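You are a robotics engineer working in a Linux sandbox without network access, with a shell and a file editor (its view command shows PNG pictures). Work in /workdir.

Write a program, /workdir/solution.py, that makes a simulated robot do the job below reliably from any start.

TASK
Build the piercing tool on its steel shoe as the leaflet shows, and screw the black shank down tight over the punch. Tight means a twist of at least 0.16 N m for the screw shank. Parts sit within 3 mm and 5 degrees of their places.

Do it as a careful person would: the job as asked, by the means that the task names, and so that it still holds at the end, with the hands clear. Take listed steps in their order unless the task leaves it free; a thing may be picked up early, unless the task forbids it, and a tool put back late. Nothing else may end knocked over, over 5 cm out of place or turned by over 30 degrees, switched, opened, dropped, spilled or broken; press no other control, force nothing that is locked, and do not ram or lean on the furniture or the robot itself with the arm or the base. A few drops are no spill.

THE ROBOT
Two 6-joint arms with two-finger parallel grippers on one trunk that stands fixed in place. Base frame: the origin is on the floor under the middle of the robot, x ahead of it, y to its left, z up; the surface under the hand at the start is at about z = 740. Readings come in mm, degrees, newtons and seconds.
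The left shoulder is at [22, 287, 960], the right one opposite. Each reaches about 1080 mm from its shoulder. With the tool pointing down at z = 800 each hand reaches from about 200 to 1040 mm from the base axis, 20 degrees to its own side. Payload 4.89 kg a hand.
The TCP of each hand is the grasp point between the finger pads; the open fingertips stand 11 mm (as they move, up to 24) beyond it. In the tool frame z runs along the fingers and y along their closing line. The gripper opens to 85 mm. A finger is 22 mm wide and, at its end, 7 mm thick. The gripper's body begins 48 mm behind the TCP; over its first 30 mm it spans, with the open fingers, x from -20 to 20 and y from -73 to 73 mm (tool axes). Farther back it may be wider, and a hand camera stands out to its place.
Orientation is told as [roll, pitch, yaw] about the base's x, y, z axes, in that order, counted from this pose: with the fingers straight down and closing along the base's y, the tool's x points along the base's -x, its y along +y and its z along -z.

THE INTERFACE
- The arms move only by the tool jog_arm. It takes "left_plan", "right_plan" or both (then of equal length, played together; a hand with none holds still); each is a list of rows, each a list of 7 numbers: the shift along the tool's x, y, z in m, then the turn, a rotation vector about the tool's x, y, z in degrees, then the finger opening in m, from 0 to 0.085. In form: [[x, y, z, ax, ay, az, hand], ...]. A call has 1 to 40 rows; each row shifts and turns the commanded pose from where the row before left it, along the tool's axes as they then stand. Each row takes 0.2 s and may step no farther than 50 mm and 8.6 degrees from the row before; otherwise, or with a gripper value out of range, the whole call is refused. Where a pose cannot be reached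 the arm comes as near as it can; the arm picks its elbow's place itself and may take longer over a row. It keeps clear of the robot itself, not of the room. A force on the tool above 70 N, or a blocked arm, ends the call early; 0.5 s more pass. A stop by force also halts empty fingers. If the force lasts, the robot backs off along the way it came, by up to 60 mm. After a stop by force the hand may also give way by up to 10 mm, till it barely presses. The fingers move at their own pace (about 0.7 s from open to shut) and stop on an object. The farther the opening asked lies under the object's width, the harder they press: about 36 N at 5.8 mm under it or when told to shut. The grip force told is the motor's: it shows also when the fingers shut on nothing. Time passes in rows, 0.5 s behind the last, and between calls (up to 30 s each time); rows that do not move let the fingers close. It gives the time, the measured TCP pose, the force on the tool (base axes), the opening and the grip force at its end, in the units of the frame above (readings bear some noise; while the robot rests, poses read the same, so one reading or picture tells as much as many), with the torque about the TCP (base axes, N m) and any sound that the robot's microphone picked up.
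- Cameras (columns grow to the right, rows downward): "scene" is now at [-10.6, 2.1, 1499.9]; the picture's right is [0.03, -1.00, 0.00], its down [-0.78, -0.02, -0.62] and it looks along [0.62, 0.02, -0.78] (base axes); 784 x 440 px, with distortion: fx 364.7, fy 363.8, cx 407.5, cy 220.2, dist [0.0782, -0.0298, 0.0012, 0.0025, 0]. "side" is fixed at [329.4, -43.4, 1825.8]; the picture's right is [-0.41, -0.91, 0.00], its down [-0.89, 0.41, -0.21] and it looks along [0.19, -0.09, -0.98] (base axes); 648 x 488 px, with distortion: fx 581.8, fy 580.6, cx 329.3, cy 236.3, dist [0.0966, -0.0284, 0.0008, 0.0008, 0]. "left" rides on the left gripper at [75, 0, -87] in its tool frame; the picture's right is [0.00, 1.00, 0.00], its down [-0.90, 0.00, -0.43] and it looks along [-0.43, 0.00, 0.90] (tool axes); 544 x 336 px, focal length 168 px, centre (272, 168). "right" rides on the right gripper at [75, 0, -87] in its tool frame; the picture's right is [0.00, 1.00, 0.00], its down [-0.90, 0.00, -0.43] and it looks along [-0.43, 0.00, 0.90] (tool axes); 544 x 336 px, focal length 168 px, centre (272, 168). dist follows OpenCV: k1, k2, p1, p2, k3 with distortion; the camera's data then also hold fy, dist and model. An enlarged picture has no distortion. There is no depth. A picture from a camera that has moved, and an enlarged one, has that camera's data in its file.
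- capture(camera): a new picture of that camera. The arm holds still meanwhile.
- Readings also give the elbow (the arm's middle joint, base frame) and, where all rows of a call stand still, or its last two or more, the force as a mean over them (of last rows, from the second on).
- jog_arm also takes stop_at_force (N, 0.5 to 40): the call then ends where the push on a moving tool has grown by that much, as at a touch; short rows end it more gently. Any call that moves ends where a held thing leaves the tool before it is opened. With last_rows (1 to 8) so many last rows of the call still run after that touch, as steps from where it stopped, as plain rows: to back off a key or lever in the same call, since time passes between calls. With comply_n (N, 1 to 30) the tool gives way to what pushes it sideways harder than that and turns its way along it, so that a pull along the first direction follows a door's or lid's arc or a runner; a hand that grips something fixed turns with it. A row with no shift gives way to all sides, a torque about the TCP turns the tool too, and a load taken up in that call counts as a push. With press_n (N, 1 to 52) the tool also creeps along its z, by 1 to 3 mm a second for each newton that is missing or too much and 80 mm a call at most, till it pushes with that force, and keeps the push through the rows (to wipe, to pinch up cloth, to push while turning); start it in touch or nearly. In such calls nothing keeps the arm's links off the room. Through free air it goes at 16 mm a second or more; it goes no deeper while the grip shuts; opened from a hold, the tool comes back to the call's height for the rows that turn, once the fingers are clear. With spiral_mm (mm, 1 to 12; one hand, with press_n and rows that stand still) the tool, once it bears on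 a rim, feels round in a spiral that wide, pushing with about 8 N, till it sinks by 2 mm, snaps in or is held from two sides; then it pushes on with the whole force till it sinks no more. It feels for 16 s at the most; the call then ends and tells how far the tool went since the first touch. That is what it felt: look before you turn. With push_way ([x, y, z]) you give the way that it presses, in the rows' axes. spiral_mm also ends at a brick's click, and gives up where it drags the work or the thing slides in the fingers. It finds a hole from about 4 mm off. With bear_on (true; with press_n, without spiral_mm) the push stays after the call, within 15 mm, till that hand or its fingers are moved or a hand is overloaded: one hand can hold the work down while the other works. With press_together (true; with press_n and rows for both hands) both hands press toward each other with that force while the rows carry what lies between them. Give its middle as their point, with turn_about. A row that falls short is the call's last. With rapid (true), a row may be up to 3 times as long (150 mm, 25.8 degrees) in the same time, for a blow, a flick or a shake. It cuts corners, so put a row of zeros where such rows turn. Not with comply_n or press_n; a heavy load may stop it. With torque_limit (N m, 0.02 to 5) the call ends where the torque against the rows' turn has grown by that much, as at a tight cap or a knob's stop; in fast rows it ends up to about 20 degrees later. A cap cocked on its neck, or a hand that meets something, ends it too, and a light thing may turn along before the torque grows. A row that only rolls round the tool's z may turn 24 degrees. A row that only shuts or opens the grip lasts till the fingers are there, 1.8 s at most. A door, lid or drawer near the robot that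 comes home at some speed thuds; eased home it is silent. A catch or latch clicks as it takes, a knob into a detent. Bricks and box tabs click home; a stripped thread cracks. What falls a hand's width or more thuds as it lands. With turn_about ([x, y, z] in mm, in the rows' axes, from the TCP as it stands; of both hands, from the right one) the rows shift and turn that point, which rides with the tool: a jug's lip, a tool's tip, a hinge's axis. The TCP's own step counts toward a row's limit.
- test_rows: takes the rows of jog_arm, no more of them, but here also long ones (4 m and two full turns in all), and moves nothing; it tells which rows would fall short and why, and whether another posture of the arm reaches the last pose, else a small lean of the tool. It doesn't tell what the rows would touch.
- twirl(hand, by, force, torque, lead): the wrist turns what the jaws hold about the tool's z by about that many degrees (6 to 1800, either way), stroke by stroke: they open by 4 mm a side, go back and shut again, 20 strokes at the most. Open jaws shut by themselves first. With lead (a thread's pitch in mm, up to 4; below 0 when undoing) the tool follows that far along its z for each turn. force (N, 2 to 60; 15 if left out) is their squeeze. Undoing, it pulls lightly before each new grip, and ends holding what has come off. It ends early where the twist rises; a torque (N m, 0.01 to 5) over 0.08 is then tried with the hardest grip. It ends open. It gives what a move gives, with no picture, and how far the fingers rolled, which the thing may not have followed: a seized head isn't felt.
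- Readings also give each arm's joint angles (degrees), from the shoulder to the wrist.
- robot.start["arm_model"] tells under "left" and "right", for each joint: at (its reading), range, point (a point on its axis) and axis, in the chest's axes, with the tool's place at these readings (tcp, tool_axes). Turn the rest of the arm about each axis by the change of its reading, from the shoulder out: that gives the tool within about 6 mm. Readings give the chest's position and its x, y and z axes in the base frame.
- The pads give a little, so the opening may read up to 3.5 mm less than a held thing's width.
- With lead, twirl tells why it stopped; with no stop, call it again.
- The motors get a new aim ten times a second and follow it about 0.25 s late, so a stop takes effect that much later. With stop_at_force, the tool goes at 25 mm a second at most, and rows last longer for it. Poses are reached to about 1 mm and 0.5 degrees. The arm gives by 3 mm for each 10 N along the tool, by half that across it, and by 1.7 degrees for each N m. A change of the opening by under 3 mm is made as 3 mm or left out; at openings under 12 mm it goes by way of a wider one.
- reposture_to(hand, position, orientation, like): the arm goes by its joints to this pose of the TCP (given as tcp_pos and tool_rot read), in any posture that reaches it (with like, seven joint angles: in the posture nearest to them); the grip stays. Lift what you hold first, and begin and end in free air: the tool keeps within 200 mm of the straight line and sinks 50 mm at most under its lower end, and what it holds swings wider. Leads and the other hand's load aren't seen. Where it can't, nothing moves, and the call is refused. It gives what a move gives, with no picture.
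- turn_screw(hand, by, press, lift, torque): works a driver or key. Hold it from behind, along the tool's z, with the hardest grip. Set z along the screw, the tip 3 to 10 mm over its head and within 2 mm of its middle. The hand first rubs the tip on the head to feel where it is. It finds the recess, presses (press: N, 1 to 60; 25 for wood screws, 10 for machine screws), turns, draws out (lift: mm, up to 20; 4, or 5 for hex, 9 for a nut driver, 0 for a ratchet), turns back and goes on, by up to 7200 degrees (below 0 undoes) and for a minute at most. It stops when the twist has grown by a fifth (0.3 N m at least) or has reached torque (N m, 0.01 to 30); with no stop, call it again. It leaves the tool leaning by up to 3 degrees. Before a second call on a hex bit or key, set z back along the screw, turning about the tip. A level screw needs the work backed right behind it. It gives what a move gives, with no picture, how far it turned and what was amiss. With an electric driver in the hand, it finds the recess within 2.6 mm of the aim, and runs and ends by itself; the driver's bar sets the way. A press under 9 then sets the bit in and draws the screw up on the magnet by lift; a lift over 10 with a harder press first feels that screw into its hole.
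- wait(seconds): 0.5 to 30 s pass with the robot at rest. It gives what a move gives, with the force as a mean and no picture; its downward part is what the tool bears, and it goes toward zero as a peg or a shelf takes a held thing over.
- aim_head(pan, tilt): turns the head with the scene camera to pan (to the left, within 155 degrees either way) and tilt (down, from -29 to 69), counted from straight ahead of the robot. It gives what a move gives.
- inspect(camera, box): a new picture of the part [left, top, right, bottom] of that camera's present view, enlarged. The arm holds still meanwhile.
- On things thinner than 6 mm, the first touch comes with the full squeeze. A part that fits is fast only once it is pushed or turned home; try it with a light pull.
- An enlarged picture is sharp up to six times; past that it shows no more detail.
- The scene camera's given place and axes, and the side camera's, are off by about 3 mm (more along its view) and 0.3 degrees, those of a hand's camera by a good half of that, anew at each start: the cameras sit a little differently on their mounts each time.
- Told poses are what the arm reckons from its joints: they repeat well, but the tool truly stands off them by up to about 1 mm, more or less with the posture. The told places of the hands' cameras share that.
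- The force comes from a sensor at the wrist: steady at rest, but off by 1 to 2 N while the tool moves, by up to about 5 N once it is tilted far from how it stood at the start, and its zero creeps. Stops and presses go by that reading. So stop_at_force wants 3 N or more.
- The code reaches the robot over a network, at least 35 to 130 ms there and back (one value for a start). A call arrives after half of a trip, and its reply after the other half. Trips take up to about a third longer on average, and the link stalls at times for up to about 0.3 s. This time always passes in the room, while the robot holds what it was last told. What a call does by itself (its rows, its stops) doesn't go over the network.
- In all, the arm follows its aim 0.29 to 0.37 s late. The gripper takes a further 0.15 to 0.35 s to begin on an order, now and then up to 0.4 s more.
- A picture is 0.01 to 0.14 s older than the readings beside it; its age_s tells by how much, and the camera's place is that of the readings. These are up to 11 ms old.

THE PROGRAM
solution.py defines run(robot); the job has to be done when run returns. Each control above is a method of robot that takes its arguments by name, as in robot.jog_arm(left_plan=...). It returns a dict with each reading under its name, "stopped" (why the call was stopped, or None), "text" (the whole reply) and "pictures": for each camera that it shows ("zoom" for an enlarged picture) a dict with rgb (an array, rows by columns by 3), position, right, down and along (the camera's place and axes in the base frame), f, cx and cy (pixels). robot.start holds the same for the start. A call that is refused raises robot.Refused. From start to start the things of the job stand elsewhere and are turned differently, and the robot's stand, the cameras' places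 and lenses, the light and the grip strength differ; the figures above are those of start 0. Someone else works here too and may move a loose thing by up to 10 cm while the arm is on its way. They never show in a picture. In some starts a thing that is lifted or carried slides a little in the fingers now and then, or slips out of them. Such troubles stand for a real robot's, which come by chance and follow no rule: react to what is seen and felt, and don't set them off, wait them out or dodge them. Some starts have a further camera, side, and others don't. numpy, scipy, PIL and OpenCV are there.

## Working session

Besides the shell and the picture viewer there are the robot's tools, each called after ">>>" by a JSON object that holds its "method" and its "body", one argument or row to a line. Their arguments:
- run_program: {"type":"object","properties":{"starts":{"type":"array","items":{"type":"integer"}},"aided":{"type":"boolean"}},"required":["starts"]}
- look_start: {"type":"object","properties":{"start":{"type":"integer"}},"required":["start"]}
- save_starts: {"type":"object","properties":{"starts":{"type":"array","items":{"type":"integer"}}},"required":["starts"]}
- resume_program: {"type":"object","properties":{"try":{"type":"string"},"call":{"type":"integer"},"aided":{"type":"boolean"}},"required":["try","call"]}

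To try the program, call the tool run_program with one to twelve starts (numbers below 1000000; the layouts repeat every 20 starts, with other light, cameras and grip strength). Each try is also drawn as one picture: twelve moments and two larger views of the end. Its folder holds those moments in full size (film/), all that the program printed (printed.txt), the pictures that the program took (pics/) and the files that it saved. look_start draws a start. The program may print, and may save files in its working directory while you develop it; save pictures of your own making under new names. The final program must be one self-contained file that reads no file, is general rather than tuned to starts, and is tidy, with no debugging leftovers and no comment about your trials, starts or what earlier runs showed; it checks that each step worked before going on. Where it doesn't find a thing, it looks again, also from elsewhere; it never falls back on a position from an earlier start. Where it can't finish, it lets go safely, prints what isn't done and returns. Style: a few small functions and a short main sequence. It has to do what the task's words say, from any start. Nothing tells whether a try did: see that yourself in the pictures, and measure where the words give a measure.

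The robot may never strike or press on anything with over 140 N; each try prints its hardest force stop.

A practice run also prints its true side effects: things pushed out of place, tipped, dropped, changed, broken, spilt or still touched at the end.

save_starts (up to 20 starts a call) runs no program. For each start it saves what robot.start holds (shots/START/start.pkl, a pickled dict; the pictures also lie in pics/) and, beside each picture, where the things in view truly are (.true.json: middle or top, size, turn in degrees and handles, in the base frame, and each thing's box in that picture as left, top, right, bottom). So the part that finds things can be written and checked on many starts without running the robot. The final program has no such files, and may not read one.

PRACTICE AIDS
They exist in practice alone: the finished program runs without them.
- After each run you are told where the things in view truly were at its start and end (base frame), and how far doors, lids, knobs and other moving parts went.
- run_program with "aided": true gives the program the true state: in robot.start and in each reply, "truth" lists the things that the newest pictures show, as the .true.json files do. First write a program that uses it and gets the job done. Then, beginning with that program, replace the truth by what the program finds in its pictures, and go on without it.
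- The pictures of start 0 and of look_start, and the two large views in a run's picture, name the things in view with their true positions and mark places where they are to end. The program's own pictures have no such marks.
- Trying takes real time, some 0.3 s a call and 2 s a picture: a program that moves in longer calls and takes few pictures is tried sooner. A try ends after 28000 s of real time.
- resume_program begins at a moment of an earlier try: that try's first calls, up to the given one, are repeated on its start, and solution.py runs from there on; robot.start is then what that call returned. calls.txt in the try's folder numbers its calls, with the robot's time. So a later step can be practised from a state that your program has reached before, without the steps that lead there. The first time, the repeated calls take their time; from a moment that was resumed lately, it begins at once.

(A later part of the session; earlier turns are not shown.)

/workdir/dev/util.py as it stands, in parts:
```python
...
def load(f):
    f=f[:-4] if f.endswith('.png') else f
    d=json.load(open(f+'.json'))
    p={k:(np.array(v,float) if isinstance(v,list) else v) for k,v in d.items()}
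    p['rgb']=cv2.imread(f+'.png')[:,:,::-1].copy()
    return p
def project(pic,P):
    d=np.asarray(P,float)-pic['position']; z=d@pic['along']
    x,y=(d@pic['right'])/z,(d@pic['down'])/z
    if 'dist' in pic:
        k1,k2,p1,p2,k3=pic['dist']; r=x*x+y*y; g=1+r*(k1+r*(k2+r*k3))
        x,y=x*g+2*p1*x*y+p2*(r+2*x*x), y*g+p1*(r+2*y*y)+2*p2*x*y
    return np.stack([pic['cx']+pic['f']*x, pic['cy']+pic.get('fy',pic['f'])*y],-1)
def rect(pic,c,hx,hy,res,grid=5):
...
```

>>> {"method": "run_program", "body": {
  "starts": [0]
}}

```text
start 0: the program ran to its end; ended at 112 s after 91 calls; force stops 0; side effects: none; picture: runs/004_start0/film.png
truly, at the start (base frame, mm): die button middle [465.0, -86.0, 752.0], turned -80.0 degrees; stop pin middle [741.0, 13.0, 775.0], turned -83.0 degrees; stripper plate middle [507.0, 335.0, 746.0], turned -97.0 degrees; guide pillar middle [726.0, 138.0, 802.0], turned -83.0 degrees; die spring middle [602.0, 197.0, 756.0], turned -112.0 degrees; guide bush middle [400.0, -35.0, 751.0], turned 1.0 degrees; guide pillar middle [731.0, 96.0, 802.0], turned -83.0 degrees; die spring middle [518.0, 84.0, 756.0], turned 59.0 degrees; guide bush middle [658.0, -228.0, 751.0], turned 11.0 degrees; punch plate middle [513.0, -390.0, 751.0], turned -51.0 degrees; piercing punch middle [736.0, 54.0, 783.0], turned -83.0 degrees; screw shank middle [711.0, -82.0, 757.0], turned -90.0 degrees; barrel nut middle [625.0, -535.0, 768.0], turned -90.0 degrees; stripper spring middle [535.0, -545.0, 752.0], turned -90.0 degrees; pillar block middle [733.0, 75.0, 755.0], turned -83.0 degrees; leaflet middle [895.0, -90.0, 873.0], turned -91.0 degrees
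truly, at the end (base frame, mm): die button middle [465.0, -86.0, 752.0], turned -80.0 degrees; stop pin middle [741.0, 13.0, 775.0], turned -83.0 degrees; stripper plate middle [507.0, 335.0, 746.0], turned -97.0 degrees; guide pillar middle [726.0, 138.0, 802.0], turned -83.0 degrees; die spring middle [602.0, 197.0, 756.0], turned -112.0 degrees; guide bush middle [400.0, -35.0, 751.0], turned 1.0 degrees; guide pillar middle [731.0, 96.0, 802.0], turned -83.0 degrees; die spring middle [518.0, 84.0, 756.0], turned 59.0 degrees; guide bush middle [658.0, -228.0, 751.0], turned 11.0 degrees; punch plate middle [513.0, -390.0, 751.0], turned -51.0 degrees; piercing punch middle [736.0, 54.0, 783.0], turned -83.0 degrees; screw shank middle [711.0, -82.0, 757.0], turned -90.0 degrees; core pin middle [515.0, 639.0, 779.0], turned -90.0 degrees; clamp ring middle [415.0, 705.0, 748.0], turned -70.0 degrees; pin block middle [515.0, 660.0, 753.0], turned -90.0 degrees; stripper spring middle [535.0, -545.0, 752.0], turned -90.0 degrees
.01] w=85.3 g=0.0 stop=None pics=[] real=0.3
3.00 times; it has an f, cx and cy of its own
left t=86.2 n=5 p=[584.8, -74.8, 949.9] r=[0.3, -0.4, 0.2] F=[0.4, 0.3, -0.1] T=[-0.04, 0.08, -0.01] w=85.3 g=0.1 stop=None pics=[] real=0.5
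left t=89.3 n=12 p=[584.9, -75.1, 829.4] r=[-0.3, -0.3, -90.4] F=[0.4, -0.4, 0.3] T=[0.06, 0.05, -0.01] w=85.3 g=0.1 stop=None pics=[] real=0.8
left t=90.3 n=2 p=[584.8, -75.2, 829.3] r=[-0.4, -0.3, -90.2] F=[-0.1, -0.3, 0.0] T=[0.04, -0.01, -0.01] w=85.3 g=0.0 stop=None pics=[] real=0.5
2.47 times; it has an f, cx and cy of its own
left t=91.5 n=2 p=[585.3, -75.3, 900.1] r=[0.2, 0.2, -90.2] F=[0.4, 0.1, -0.3] T=[-0.02, 0.06, -0.03] w=85.3 g=0.1 stop=None pics=[] real=0.3
left t=92.5 n=2 p=[585.2, -75.4, 900.2] r=[0.1, 0.2, -90.2] F=[0.2, 0.1, -0.2] T=[-0.02, 0.02, -0.03] w=85.3 g=0.1 stop=None pics=[] real=0.3
3.61 times; it has an f, cx and cy of its own
left t=95.6 n=12 p=[584.9, -75.7, 829.1] r=[0.0, 0.1, 0.2] F=[0.2, -0.4, -0.2] T=[0.05, 0.04, -0.02] w=85.3 g=0.1 stop=None pics=[] real=0.9
left t=96.7 n=2 p=[584.8, -75.5, 829.6] r=[0.0, 0.1, 0.1] F=[-0.1, -0.4, 0.0] T=[0.06, 0.01, -0.01] w=85.3 g=0.1 stop=None pics=[] real=0.5
2.45 times; it has an f, cx and cy of its own
left t=97.8 n=2 p=[584.7, -74.3, 899.8] r=[-0.1, 0.0, 0.1] F=[-0.1, -0.1, -0.1] T=[0.01, -0.01, -0.02] w=85.3 g=0.1 stop=None pics=[] real=0.3
left t=98.9 n=2 p=[584.6, -74.3, 899.7] r=[0.0, 0.1, 0.1] F=[0.1, -0.2, 0.0] T=[0.02, 0.01, -0.02] w=85.3 g=0.1 stop=None pics=[] real=0.3
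3.61 times; it has an f, cx and cy of its own
left t=102.0 n=12 p=[585.9, -75.8, 830.1] r=[-0.2, 0.2, 90.1] F=[0.4, -0.3, 0.1] T=[0.05, 0.06, -0.01] w=85.3 g=0.0 stop=None pics=[] real=0.8
left t=103.0 n=2 p=[585.9, -75.8, 830.4] r=[-0.2, 0.1, 90.1] F=[0.2, 0.0, 0.4] T=[0.01, 0.03, -0.01] w=85.3 g=0.0 stop=None pics=[] real=0.4
2.45 times; it has an f, cx and cy of its own
left t=104.1 n=2 p=[584.4, -74.9, 900.2] r=[-0.2, 0.2, 90.1] F=[0.5, -0.2, -1.0] T=[0.03, 0.06, -0.03] w=85.3 g=0.0 stop=None pics=[] real=0.4
left t=105.2 n=2 p=[584.3, -74.9, 900.1] r=[-0.2, 0.1, 90.1] F=[0.2, -0.1, -0.5] T=[0.02, 0.03, -0.03] w=85.3 g=0.1 stop=None pics=[] real=0.3
3.61 times; it has an f, cx and cy of its own
left t=108.3 n=12 p=[585.5, -75.4, 950.6] r=[0.1, 0.0, -0.4] F=[0.1, 0.0, -0.6] T=[0.0, 0.02, -0.03] w=85.3 g=0.1 stop=None pics=[] real=0.7
left t=112.2 n=16 p=[398.5, 599.3, 1049.2] r=[-0.4, 0.2, 0.1] F=[0.0, -0.2, -0.2] T=[0.05, -0.02, -0.02] w=85.3 g=0.0 stop=None pics=[] real=1.2
```

```bash
cd /workdir; head -30 runs/004_start0/printed.txt | cut -c1-130; ls runs/004_start0 . ; python3 - <<'E'
import pickle, glob, cv2, numpy as np
d=pickle.load(open(glob.glob('runs/004_start0/**/calib0.pkl',recursive=True)[0],'rb'))
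ims=[x[3]['rgb'][:,:,::-1] for x in d if x[0]!='shoe']
print([x[0] for x in d if x[0]!='shoe'])
while len(ims)%3: ims.append(np.zeros_like(ims[0]))
cv2.imwrite('pics/a.png',np.vstack([np.hstack(ims[i:i+3]) for i in range(0,len(ims),3)]))
E
```

```text
left t=3.0 n=11 p=[400.2, 600.0, 1050.2] r=[-0.2, 0.0, 0.1] F=[0.4, 0.0, -0.3] T=[0.01, 0.04, -0.01] w=85.3 g=0.0 stop=None pics=[
right t=5.1 n=7 p=[584.9, -75.0, 950.0] r=[-0.1, 0.0, 0.0] F=[0.6, -0.8, 0.9] T=[0.1, 0.07, 0.0] w=85.3 g=0.1 stop=None pics=[] re
right t=6.4 n=3 p=[584.9, -75.2, 950.0] r=[0.1, 0.0, 0.0] F=[0.2, -0.8, 0.9] T=[0.1, 0.03, -0.01] w=85.3 g=0.0 stop=None pics=[] r
right t=7.6 n=3 p=[584.9, -75.2, 949.9] r=[0.1, 0.0, 0.0] F=[0.1, -0.5, 0.7] T=[0.06, 0.02, 0.0] w=85.3 g=0.1 stop=None pics=[] re
right t=8.7 n=2 p=[584.7, 15.1, 950.2] r=[-0.1, 0.1, 0.0] F=[0.6, -1.1, -0.3] T=[0.17, 0.07, 0.02] w=85.3 g=0.0 stop=None pics=[] 
right t=9.8 n=2 p=[585.3, -75.0, 950.0] r=[0.3, 0.0, 0.0] F=[0.4, 0.1, -0.1] T=[-0.02, 0.07, 0.02] w=85.3 g=0.0 stop=None pics=[] 
right t=11.0 n=2 p=[584.6, 15.1, 950.1] r=[0.0, 0.0, 0.0] F=[0.1, -0.2, 0.0] T=[0.03, 0.02, -0.01] w=85.3 g=0.1 stop=None pics=[] 
right t=12.9 n=2 p=[585.0, -74.9, 949.8] r=[0.1, 0.0, 0.0] F=[-0.2, -0.3, -0.3] T=[0.06, -0.03, 0.01] w=85.3 g=0.1 stop=None pics=
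right t=14.8 n=2 p=[585.1, 14.0, 950.1] r=[0.1, 0.0, 0.0] F=[0.0, 0.0, -0.1] T=[-0.01, 0.02, 0.01] w=85.3 g=0.1 stop=None pics=[] 
right t=16.8 n=2 p=[584.9, -74.5, 949.7] r=[0.1, 0.0, 0.0] F=[0.5, 0.2, 0.0] T=[0.0, 0.08, 0.0] w=85.3 g=0.1 stop=None pics=[] rea
right t=18.7 n=2 p=[585.1, 14.3, 950.1] r=[0.1, 0.0, 0.0] F=[-0.1, -0.4, 0.0] T=[0.06, -0.02, 0.01] w=85.3 g=0.1 stop=None pics=[]
right t=20.6 n=2 p=[585.6, -74.1, 950.0] r=[0.1, 0.0, 0.0] F=[0.3, 0.0, 0.1] T=[0.0, 0.05, 0.02] w=85.3 g=0.0 stop=None pics=[] re
right t=22.8 n=3 p=[584.6, -75.1, 949.7] r=[0.1, 0.0, 0.0] F=[0.1, -0.1, 0.5] T=[0.01, 0.04, 0.02] w=85.3 g=0.0 stop=None pics=[] 
right t=24.0 n=3 p=[584.6, -75.1, 949.8] r=[0.1, 0.0, 0.0] F=[0.2, 0.1, 0.7] T=[0.0, 0.04, 0.0] w=85.3 g=0.0 stop=None pics=[] rea
right t=27.1 n=12 p=[584.9, -74.9, 829.5] r=[-0.1, -0.1, -90.0] F=[0.2, -0.7, 0.0] T=[0.14, 0.04, 0.02] w=85.3 g=0.1 stop=None pic
right t=28.1 n=2 p=[585.0, -75.0, 829.8] r=[-0.1, -0.1, -89.9] F=[0.5, -0.8, 0.0] T=[0.16, 0.1, 0.02] w=85.3 g=0.0 stop=None pics=
2.47 times; it has an f, cx and cy of its own
right t=29.2 n=2 p=[584.4, -75.1, 900.1] r=[0.1, 0.0, -89.9] F=[0.1, 0.1, -0.7] T=[-0.03, 0.02, 0.02] w=85.3 g=0.1 stop=None pics=
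right t=30.3 n=2 p=[584.6, -75.0, 900.2] r=[0.1, 0.0, -89.9] F=[0.1, -0.2, -0.4] T=[0.04, 0.03, 0.02] w=85.3 g=0.1 stop=None pics=
3.61 times; it has an f, cx and cy of its own
right t=33.4 n=12 p=[585.1, -75.0, 829.2] r=[0.0, 0.1, -0.1] F=[-0.4, -0.7, 0.6] T=[0.1, -0.04, 0.01] w=85.3 g=0.1 stop=None pics=
right t=34.5 n=2 p=[585.2, -75.0, 829.4] r=[0.0, 0.1, -0.3] F=[-0.3, -0.8, 0.5] T=[0.1, -0.02, 0.01] w=85.3 g=0.1 stop=None pics=[
2.47 times; it has an f, cx and cy of its own
right t=35.6 n=2 p=[584.8, -75.2, 900.4] r=[0.0, -0.1, 0.2] F=[-0.2, -1.0, 0.1] T=[0.14, -0.01, 0.01] w=85.3 g=0.2 stop=None pics=
right t=36.7 n=2 p=[584.8, -75.2, 900.2] r=[0.0, 0.0, 0.2] F=[-0.2, -0.5, 0.0] T=[0.09, -0.01, 0.0] w=85.3 g=0.1 stop=None pics=[]
3.61 times; it has an f, cx and cy of its own
right t=39.8 n=12 p=[584.6, -75.0, 829.0] r=[0.0, 0.1, 90.0] F=[0.0, -0.4, 0.8] T=[0.09, 0.0, 0.03] w=85.3 g=0.1 stop=None pics=[]
right t=40.8 n=2 p=[584.6, -75.0, 829.2] r=[0.0, 0.1, 89.9] F=[0.0, -0.6, 1.1] T=[0.12, 0.01, 0.02] w=85.3 g=0.1 stop=None pics=[]
2.45 times; it has an f, cx and cy of its own
right t=41.9 n=2 p=[585.0, -75.1, 899.8] r=[-0.1, 0.0, 89.9] F=[0.3, 0.3, 0.0] T=[-0.04, 0.04, -0.02] w=85.3 g=0.1 stop=None pics=
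.:
dev
mont.py
pics
runs
shots
solution.py
start0
tab.py

runs/004_start0:
calib0.pkl
calls.txt
film
film.png
pics
printed.txt
solution.py
['pplate', 'pplate_side', 'pplate_side', 'bush_side', 'button_side', 'strip', 'block', 'block', 'block', 'block']
```

View /workdir/pics/a.png

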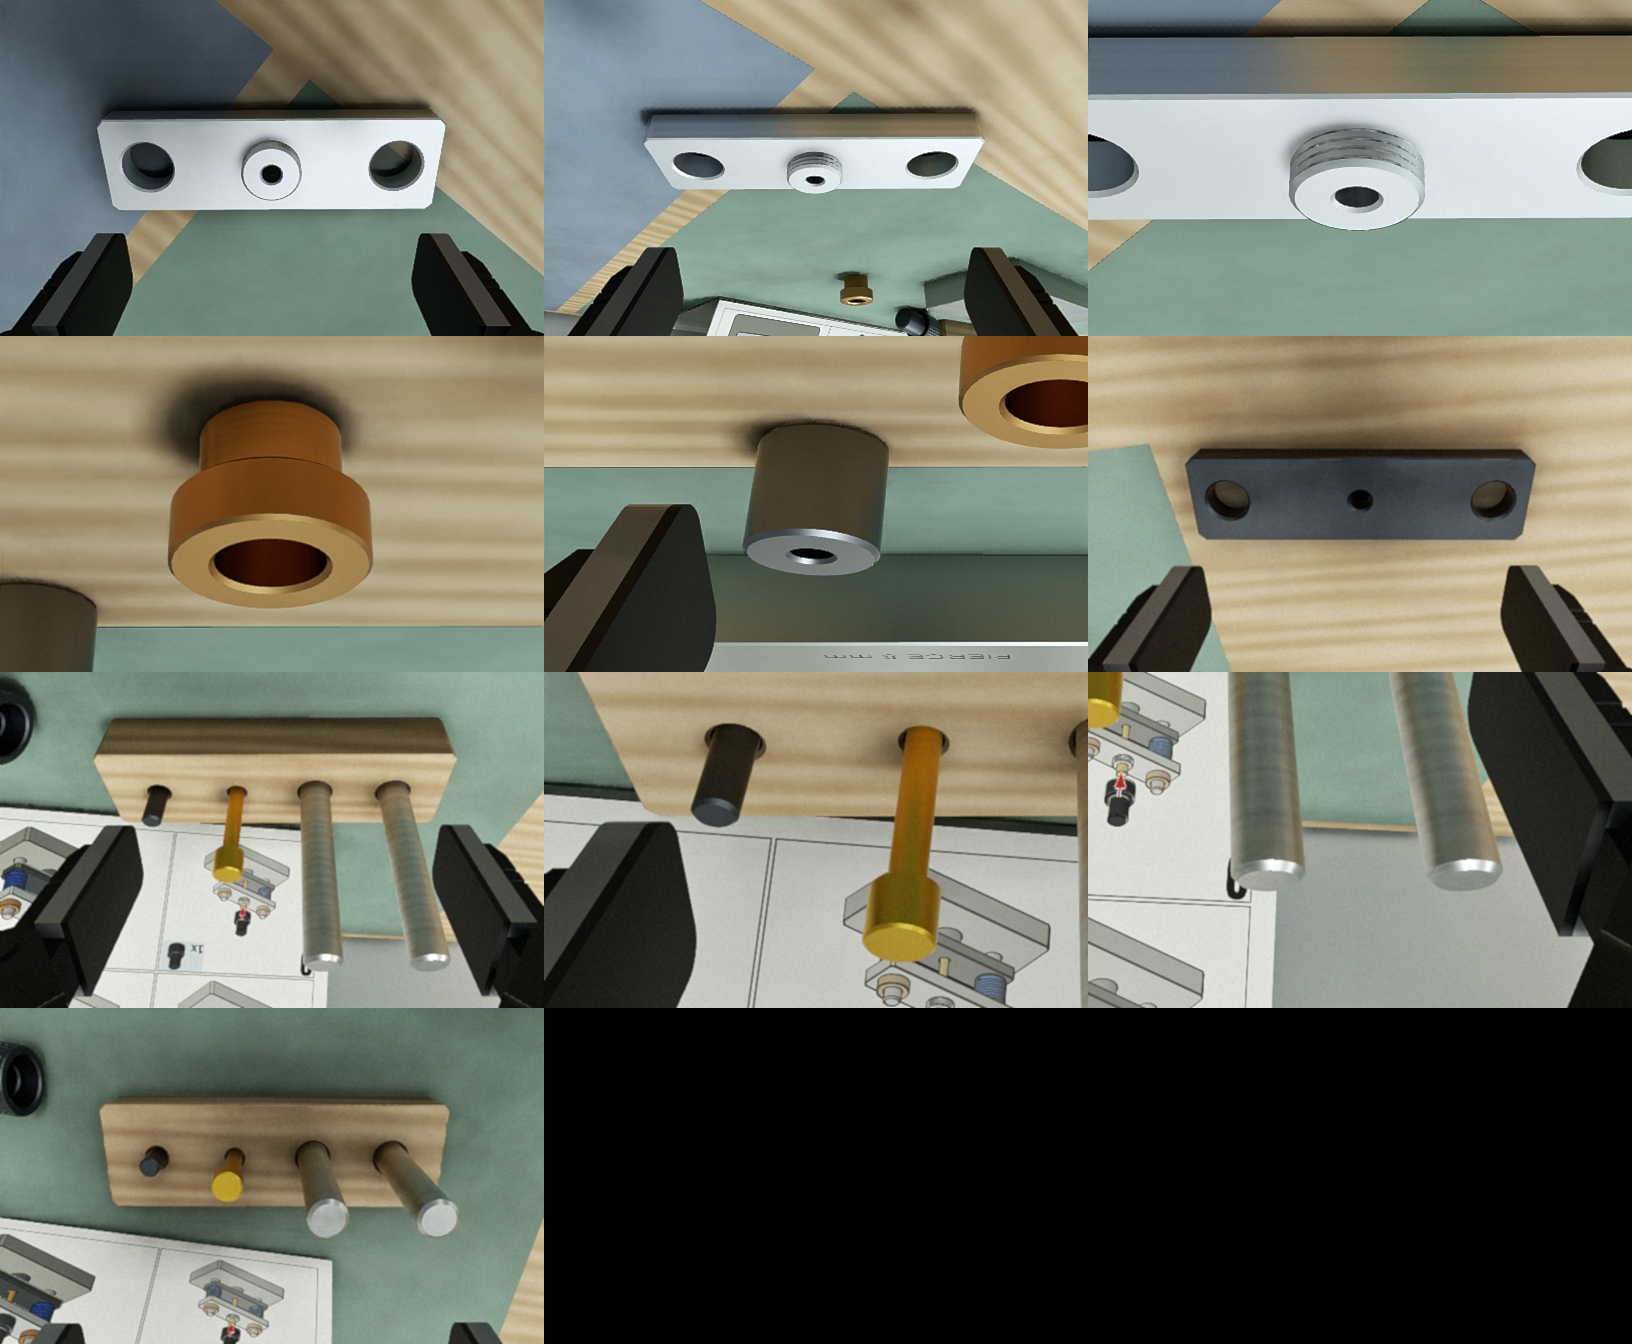

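```bash
cd /workdir; cp runs/004_start0/calib0.pkl dev/; cat > dev/geo1.py <<'E'
import sys; sys.path.insert(0,'dev')
import pickle, numpy as np, cv2
from scipy.spatial.transform import Rotation as Rot
from scipy.optimize import minimize
from scipy.ndimage import map_coordinates
from util import *
D=pickle.load(open('dev/calib0.pkl','rb'))
def tensor(pic,s):
    im=cv2.GaussianBlur(np.log(pic['rgb'].astype(np.float32)+20),(0,0),s)
    gx=cv2.Sobel(im,-1,1,0)/8*s; gy=cv2.Sobel(im,-1,0,1)/8*s
    return [(gx*gx).mean(2),(gx*gy).mean(2),(gy*gy).mean(2)]
def corr(pic,c):
    R=np.array([pic['right'],pic['down'],pic['along']])
    q=dict(pic); q['position']=pic['position']+c[:3]@R
    q['right'],q['down'],q['along']=Rot.from_rotvec(np.array(c[3:6])*.5,degrees=True).as_matrix()@R
    return q
def ring(r,z,x=0,y=0,n=60):
    a=np.arange(n)*2*np.pi/n
    return np.stack([x+r*np.cos(a),y+r*np.sin(a),z+0*a,-np.sin(a),np.cos(a),0*a],1)
def line(a,b,n=30):
    a,b=np.array(a,float),np.array(b,float); t=(b-a)/np.linalg.norm(b-a)
    return np.hstack([np.linspace(a,b,n),np.tile(t,(n,1))])
def ev(pic,J,E):
    uv=project(pic,E[:,:3]); t=project(pic,E[:,:3]+.1*E[:,3:])-uv; t/=np.linalg.norm(t,axis=1)[:,None]
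    a,b,c=[map_coordinates(j,(uv[:,::-1]-.5).T,order=1) for j in J]
    g=a*t[:,1]**2-2*b*t[:,0]*t[:,1]+c*t[:,0]**2
    return np.log1p(np.sqrt(np.maximum(g,0))/.03)
def place(E,x,y,z,yaw):
    R=Rot.from_euler('z',yaw,degrees=True).as_matrix()
    return np.hstack([E[:,:3]@R.T+[x,y,z],E[:,3:]@R.T])
def draw(pic,E,k=1):
    im=cv2.resize(pic['rgb'][:,:,::-1],None,fx=k,fy=k,interpolation=cv2.INTER_CUBIC)
    for u,v in project(pic,E[:,:3])*k:
        if 0<=u<im.shape[1] and 0<=v<im.shape[0]: im[int(v),int(u)]=(0,0,255)
    return im
def shoe(g):
    s,px,py,r0,r1,r2,hx,hy=g
    return np.vstack([ring(r0,0),ring(r1,0,0,s),ring(r1,0,0,-s),ring(r2,0,px,py),
      line([hx,-75,0],[hx,75,0]),line([-hx,-75,0],[-hx,75,0]),line([-40,hy,0],[40,hy,0]),line([-40,-hy,0],[40,-hy,0])])
if __name__=='__main__':
  for side in ('right','left'):
    pics=[d[3] for d in D if d[0]=='shoe' and d[1]==side]
    x=np.r_[np.zeros(6),585,-75,0,55,31,-26,14.8,9.25,6.25,49,87]
    for s in (4,2,1,.8):
        Js=[tensor(p,s) for p in pics]
        n=9 if s>1.5 else 17
        def f(y):
            z=np.r_[y,x[n:]]
            E=place(shoe(z[9:]),z[6],z[7],765,z[8])
            return -sum(ev(corr(p,z[:6]),J,E).mean() for p,J in zip(pics,Js))*10
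        r=minimize(f,x[:n],method='BFGS',options=dict(eps=.02,gtol=.02)); x[:n]=r.x
        print(side,s,np.round(x,2),r.fun,r.nfev)
    E=place(shoe(x[9:]),x[6],x[7],765,x[8])
    np.save(f'dev/cal_{side}.npy',x[:6])
    ims=[draw(corr(p,x[:6]),E) for p in pics]
    cv2.imwrite(f'pics/{side}.png',np.vstack([np.hstack(ims[:3]),np.hstack(ims[3:])]))
E
time python3 dev/geo1.py
```

```text
right 4 [-8.0000e-01  1.4100e+00 -1.7800e+00 -3.0000e-02 -8.2000e-01  1.2000e-01
  5.8461e+02 -7.3880e+01  1.1000e-01  5.5000e+01  3.1000e+01 -2.6000e+01
  1.4800e+01  9.2500e+00  6.2500e+00  4.9000e+01  8.7000e+01] -112.49129749447104 651
right 2 [-8.2000e-01  1.4000e+00 -1.7200e+00 -2.1000e-01 -8.3000e-01  2.7000e-01
  5.8458e+02 -7.4090e+01  2.0000e-01  5.5000e+01  3.1000e+01 -2.6000e+01
  1.4800e+01  9.2500e+00  6.2500e+00  4.9000e+01  8.7000e+01] -108.69392294085912 552
right 1 [-8.1000e-01  1.3200e+00 -1.5300e+00 -3.0000e-01 -8.5000e-01  3.8000e-01
  5.8461e+02 -7.4170e+01  3.1000e-01  5.4750e+01  3.0960e+01 -2.5950e+01
  1.4920e+01  9.1300e+00  6.1200e+00  4.9320e+01  8.7250e+01] -102.55357686992794 1218
right 0.8 [-8.2000e-01  1.3300e+00 -1.5000e+00 -3.1000e-01 -8.6000e-01  4.1000e-01
  5.8462e+02 -7.4180e+01  3.2000e-01  5.4770e+01  3.0960e+01 -2.5940e+01
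  1.4910e+01  9.1000e+00  6.1200e+00  4.9330e+01  8.7260e+01] -98.07484413132927 984
left 4 [ 2.2000e-01  5.3000e-01  1.8000e-01  4.9000e-01 -4.9000e-01 -2.7000e-01
  5.8492e+02 -7.4150e+01  1.1000e-01  5.5000e+01  3.1000e+01 -2.6000e+01
  1.4800e+01  9.2500e+00  6.2500e+00  4.9000e+01  8.7000e+01] -108.46070723362718 521
left 2 [ 2.2000e-01  5.1000e-01  1.9000e-01  4.6000e-01 -4.9000e-01 -2.7000e-01
  5.8492e+02 -7.4170e+01  1.2000e-01  5.5000e+01  3.1000e+01 -2.6000e+01
  1.4800e+01  9.2500e+00  6.2500e+00  4.9000e+01  8.7000e+01] -100.4630958324957 450
left 1 [ 1.0000e-02  5.3000e-01  4.1000e-01  3.6000e-01 -5.1000e-01  7.0000e-02
  5.8491e+02 -7.4610e+01  2.7000e-01  5.4370e+01  3.0690e+01 -2.5650e+01
  1.4790e+01  8.5200e+00  5.6800e+00  4.9740e+01  8.7980e+01] -94.40834840777387 1164
left 0.8 [-3.6000e-01  1.0000e+00  5.0000e-02  4.0000e-02 -9.9000e-01  2.0500e+00
  5.8492e+02 -7.4490e+01  1.4200e+00  5.4280e+01  3.0850e+01 -2.5550e+01
  1.4890e+01  8.3600e+00  5.5100e+00  4.9700e+01  8.7850e+01] -91.107242771467 1488
real	0m12.234s
user	0m12.218s
sys	0m0.132s
```

```bash
cd /workdir; cat > dev/geo2.py <<'E'
from geo1 import *
np.set_printoptions(suppress=True,linewidth=200)
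def shoe(g):
    s,px,py,r0,r1,r2,c,e=g
    E=[]
    for r,x,y in ((r0,0,0),(r1,0,s),(r1,0,-s),(r2,px,py)):
        E+=[ring(r+c,0,x,y),ring(r,-c,x,y)]
    for hx,hy,z in ((50-e,88-e,0),(50,88,-e)):
        E+=[line([hx,-75,z],[hx,75,z]),line([-hx,-75,z],[-hx,75,z]),line([-40,hy,z],[40,hy,z]),line([-40,-hy,z],[40,-hy,z])]
    return np.vstack(E)
for side in ('right','left'):
    pics=[d[3] for d in D if d[0]=='shoe' and d[1]==side]
    x=np.r_[np.zeros(6),585,-75,0,54.8,31,-26,13.8,8.25,5.25,1,1]
    for s in (3,1.5,1,.7):
        Js=[tensor(p,s) for p in pics]
        n=9 if s>1.2 else 17
        def f(y):
            z=np.r_[y,x[n:]]
            E=place(shoe(z[9:]),z[6],z[7],765,z[8])
            return -sum(ev(corr(p,z[:6]),J,E).mean() for p,J in zip(pics,Js))*10+z[8]**2*10
        r=minimize(f,x[:n],method='BFGS',options=dict(eps=.02,gtol=.02)); x[:n]=r.x
        print(side,s,np.round(x,2),r.fun,r.nfev)
    E=place(shoe(x[9:]),x[6],x[7],765,x[8])
    np.save(f'dev/cal_{side}.npy',x[:6])
    ims=[draw(corr(p,x[:6]),E,3)[200:800,200:1400] for p in pics]
    cv2.imwrite(f'pics/{side}.png',np.vstack([ims[2],ims[4]]))
E
cd dev; cd ..; PYTHONPATH=dev python3 dev/geo2.py
```

```text
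Traceback (most recent call last):
  File "/workdir/dev/geo2.py", line 1, in <module>
    from geo1 import *
  File "/workdir/dev/geo1.py", line 2, in <module>
    import pickle, numpy as np, cv2
ModuleNotFoundError: No module named 'cv2'
```

View /workdir/pics/right.png

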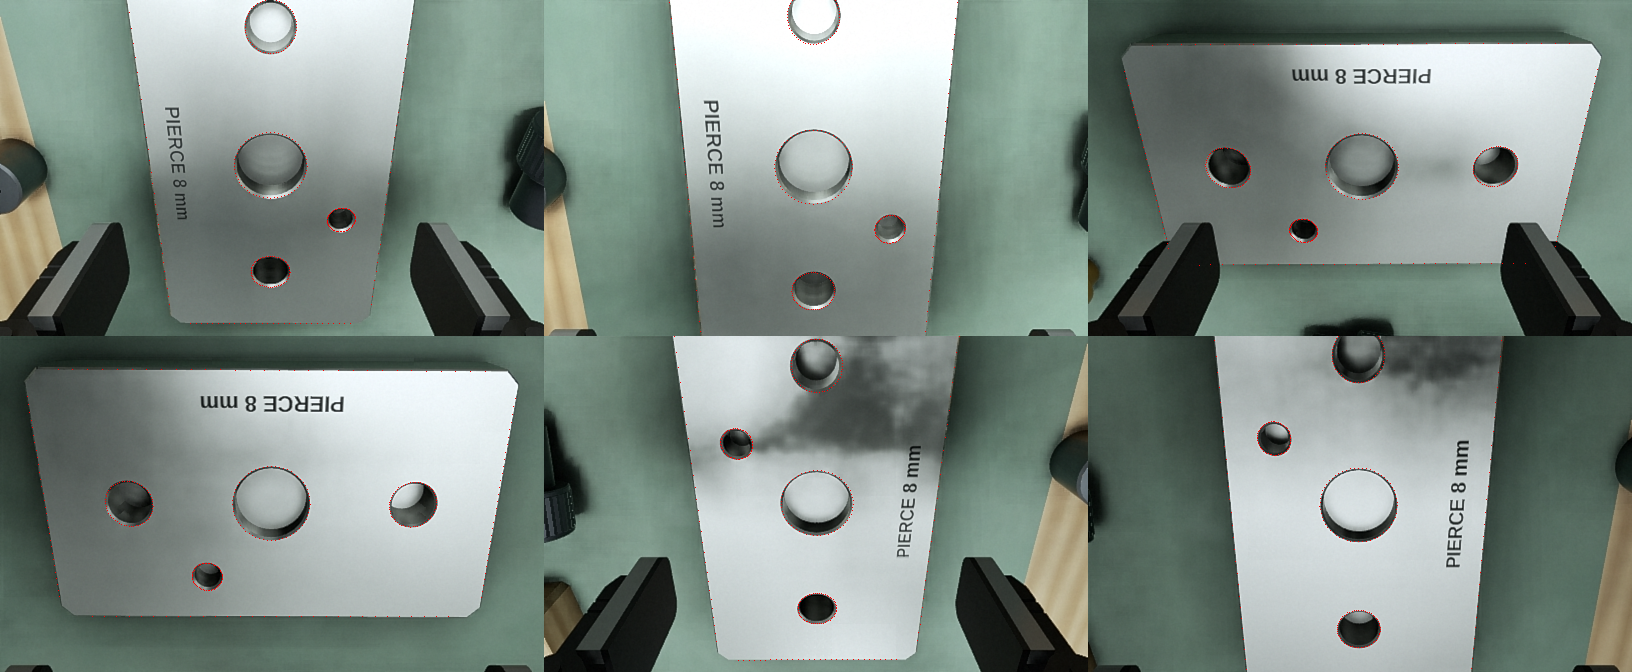

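```bash
cd /workdir; python3 dev/geo2.py
```

```text
right 3 [ -0.74   1.14  -1.66  -0.09  -0.83  -0.04 584.57 -73.76   0.04  54.8   31.   -26.    13.8    8.25   5.25   1.     1.  ] -111.41933264828181 661
right 1.5 [ -0.72   1.07  -1.68  -0.13  -0.76   0.07 584.71 -74.02   0.03  54.8   31.   -26.    13.8    8.25   5.25   1.     1.  ] -105.26320022663259 632
right 1 [ -0.44   2.05  -2.73  -0.48  -0.66   0.04 584.73 -74.     0.07  54.63  30.7  -25.72  14.8    8.63   5.61   0.04   0.22] -104.12356993209048 1559
right 0.7 [ -0.47   2.05  -2.74  -0.48  -0.68   0.05 584.74 -74.01   0.06  54.58  30.68 -25.73  14.79   8.59   5.6    0.02   0.21] -94.50939273865615 786
left 3 [  0.13   0.53   0.72   0.36  -0.6   -0.33 585.12 -73.93  -0.    54.8   31.   -26.    13.8    8.25   5.25   1.     1.  ] -107.75955852827069 471
left 1.5 [  0.39   0.92   1.1   -0.03  -0.38  -0.23 584.94 -74.39   0.05  54.8   31.   -26.    13.8    8.25   5.25   1.     1.  ] -99.36467268560816 602
left 1 [  0.23   1.68  -0.16  -0.24  -0.45   0.01 585.01 -74.48   0.11  54.56  30.88 -25.54  14.82   8.37   5.51   0.02   0.18] -95.60016453915198 1432
left 0.7 [  0.23   1.67  -0.16  -0.25  -0.45   0.01 585.01 -74.47   0.11  54.56  30.88 -25.54  14.81   8.37   5.51   0.01   0.18] -85.59256529975711 1038
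```

```bash
cd /workdir; cat > dev/geo3.py <<'E'
from geo1 import *
np.set_printoptions(suppress=True,linewidth=200)
def shoe(g,c=1,e=1):
    s,px,py,r0,r1,r2=g
    E=[]
    for r,x,y in ((r0,0,0),(r1,0,s),(r1,0,-s),(r2,px,py)):
        E+=[ring(r+c,0,x,y),ring(r,-c,x,y)]
    for hx,hy,z in ((50-e,88-e,0),(50,88,-e)):
        E+=[line([hx,-75,z],[hx,75,z]),line([-hx,-75,z],[-hx,75,z]),line([-40,hy,z],[40,hy,z]),line([-40,-hy,z],[40,-hy,z])]
    return np.vstack(E)
side='right'
pics=[d[3] for d in D if d[0]=='shoe' and d[1]==side]+[load('runs/003_start0/pics/00%d_zoom'%i) for i in (6,7,8,9)]
for c,e in ((1,1),(.8,.8),(1,.6),(1.2,1),(1,1.5)):
    x=np.r_[np.zeros(6),585,-75,0,54.8,31,-26,13.8,8.25,5.25]
    for s in (3,1.5,1,.7):
        Js=[tensor(p,s) for p in pics]
        n=9 if s>1.2 else 15
        def f(y):
            z=np.r_[y,x[n:]]
            E=place(shoe(z[9:],c,e),z[6],z[7],765,z[8])
            return -sum(ev(corr(p,z[:6]),J,E).mean() for p,J in zip(pics,Js))*10+z[8]**2*10
        r=minimize(f,x[:n],method='BFGS',options=dict(eps=.02,gtol=.02)); x[:n]=r.x
    print(c,e,np.round(x,2),r.fun,r.nfev)
    if (c,e)==(1,1):
        E=place(shoe(x[9:]),x[6],x[7],765,x[8])
        ims=[draw(corr(p,x[:6]),E,1) for p in pics[-3:]]
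        ims=[draw(corr(p,x[:6]),E,2)[100:600,300:1088] for p in pics[-3:]]+[draw(corr(pics[-4],x[:6]),E,3)[100:600,800:1588]]
        cv2.imwrite(f'pics/a.png',np.vstack([np.hstack(ims[:2]),np.hstack(ims[2:])]))
E
python3 dev/geo3.py
```

```text
1 1 [ -0.43   1.25  -1.55  -0.37  -0.65   0.15 584.69 -74.23   0.06  54.8   30.93 -25.91  13.85   8.21   5.24] -125.19638233817436 668
0.8 0.8 [ -0.1    0.23  -1.93   0.25  -0.47   0.11 584.69 -74.17   0.04  54.83  30.9  -25.95  13.96   8.34   5.35] -127.80391318508582 619
1 0.6 [ -0.36   0.83  -2.04  -0.11  -0.61   0.13 584.68 -74.22   0.06  54.9   30.99 -25.97  13.86   8.24   5.27] -128.08479185402518 828
1.2 1 [ -0.46   1.05  -1.37  -0.27  -0.67   0.22 584.71 -74.26   0.09  54.8   30.95 -25.88  13.77   8.11   5.12] -123.0666079795669 779
1 1.5 [  0.05   1.05  -0.8   -0.26  -0.38  -0.04 584.72 -74.2   -0.02  54.59  30.76 -25.83  13.82   8.17   5.21] -121.77247968305079 811
```

View /workdir/pics/a.png

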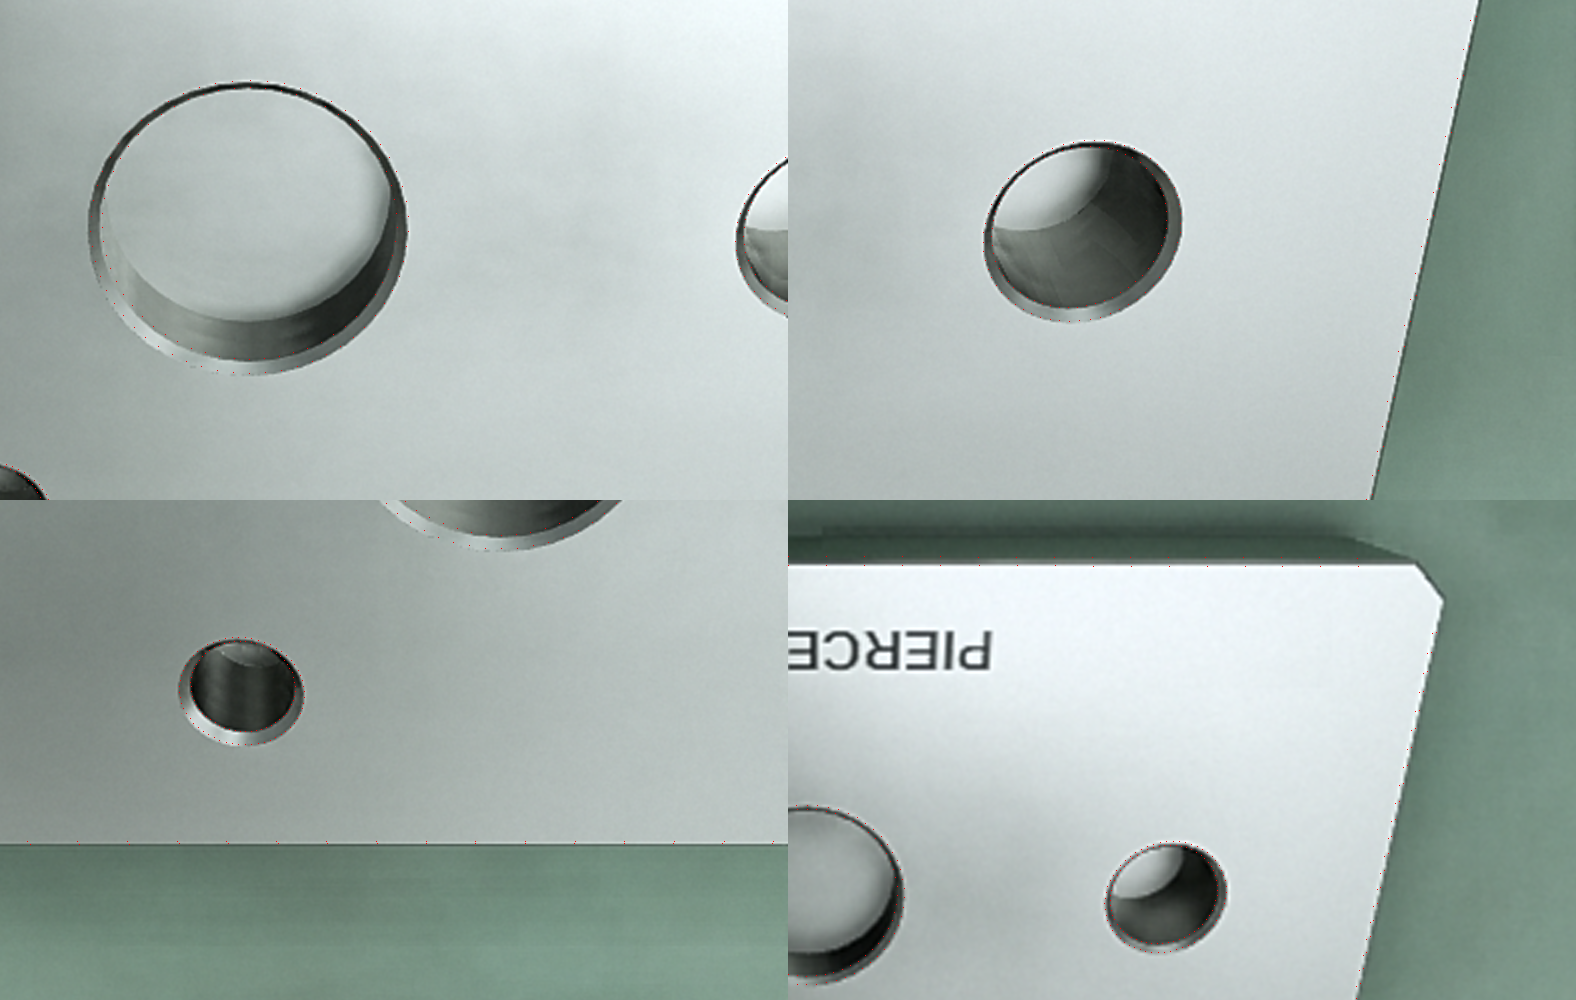

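```bash
cd /workdir; cat > dev/geo4.py <<'E'
from geo1 import *
np.set_printoptions(suppress=True,linewidth=200)
CR=np.array([-0.36,0.83,-2.04,-0.11,-0.61,0.13]); CL=np.array([.39,.92,.6,-.03,-.38,-.2])
P={}
for d in D: P.setdefault(d[0],[]).append(corr(d[3],CR if d[1]=='right' else CL))
def rrect(pic,c,yaw,hx,hy,res=.125):
    R=Rot.from_euler('z',yaw,degrees=True).as_matrix()
    q=dict(pic); q['position']=R.T@(pic['position']-c)
    for k in('right','down','along'): q[k]=R.T@pic[k]
    return rect(q,[0,0,0],hx,hy,res)
a=rrect(P['pplate'][0],np.array([513,-390,754]),39,25,78,.1)
b=rrect(P['strip'][0],np.array([507,335,752]),-7,22,78,.1)
# vertical section planes
def vert(pic,c,yaw,hy,z0,z1,res=.1):
    t=np.array([-np.sin(np.radians(yaw)),np.cos(np.radians(yaw)),0])
    Z,S=np.meshgrid(np.arange(z1,z0,-res),np.arange(hy,-hy,-res),indexing='ij')
    W=np.array([c[0],c[1],0])+S[...,None]*t+Z[...,None]*[0,0,1]
    uv=(project(pic,W)-.5).astype(np.float32)
    im=cv2.remap(pic['rgb'][:,:,::-1].copy(),uv[...,0],uv[...,1],cv2.INTER_CUBIC)
    for z in range(z0,z1+1):
        cv2.line(im,(int(hy/res)-(8 if z%5==0 else 3),int((z1-z)/res)),(int(hy/res)+3,int((z1-z)/res)),(0,0,255))
        if z%5==0: cv2.putText(im,str(z),(int(hy/res)+5,int((z1-z)/res)+4),0,.4,(0,0,255))
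    return im
c=np.hstack([vert(P['bush_side'][0],[400-15,-35],0,19,730,775),vert(P['pplate_side'][1],[513-22*.777,-390-22*.629],39,19,730,775),
  vert(P['pplate_side'][1],[513-12*.777,-390-12*.629],39,19,730,775),vert(P['block'][1],[736-7,54-1],7,19,785,830)])
w=a.shape[1]
cv2.imwrite('pics/a.png',np.vstack([cv2.copyMakeBorder(i,0,0,0,w-i.shape[1],0) for i in (a,b,c)]))
E
python3 dev/geo4.py
```

```text
(no output)
```

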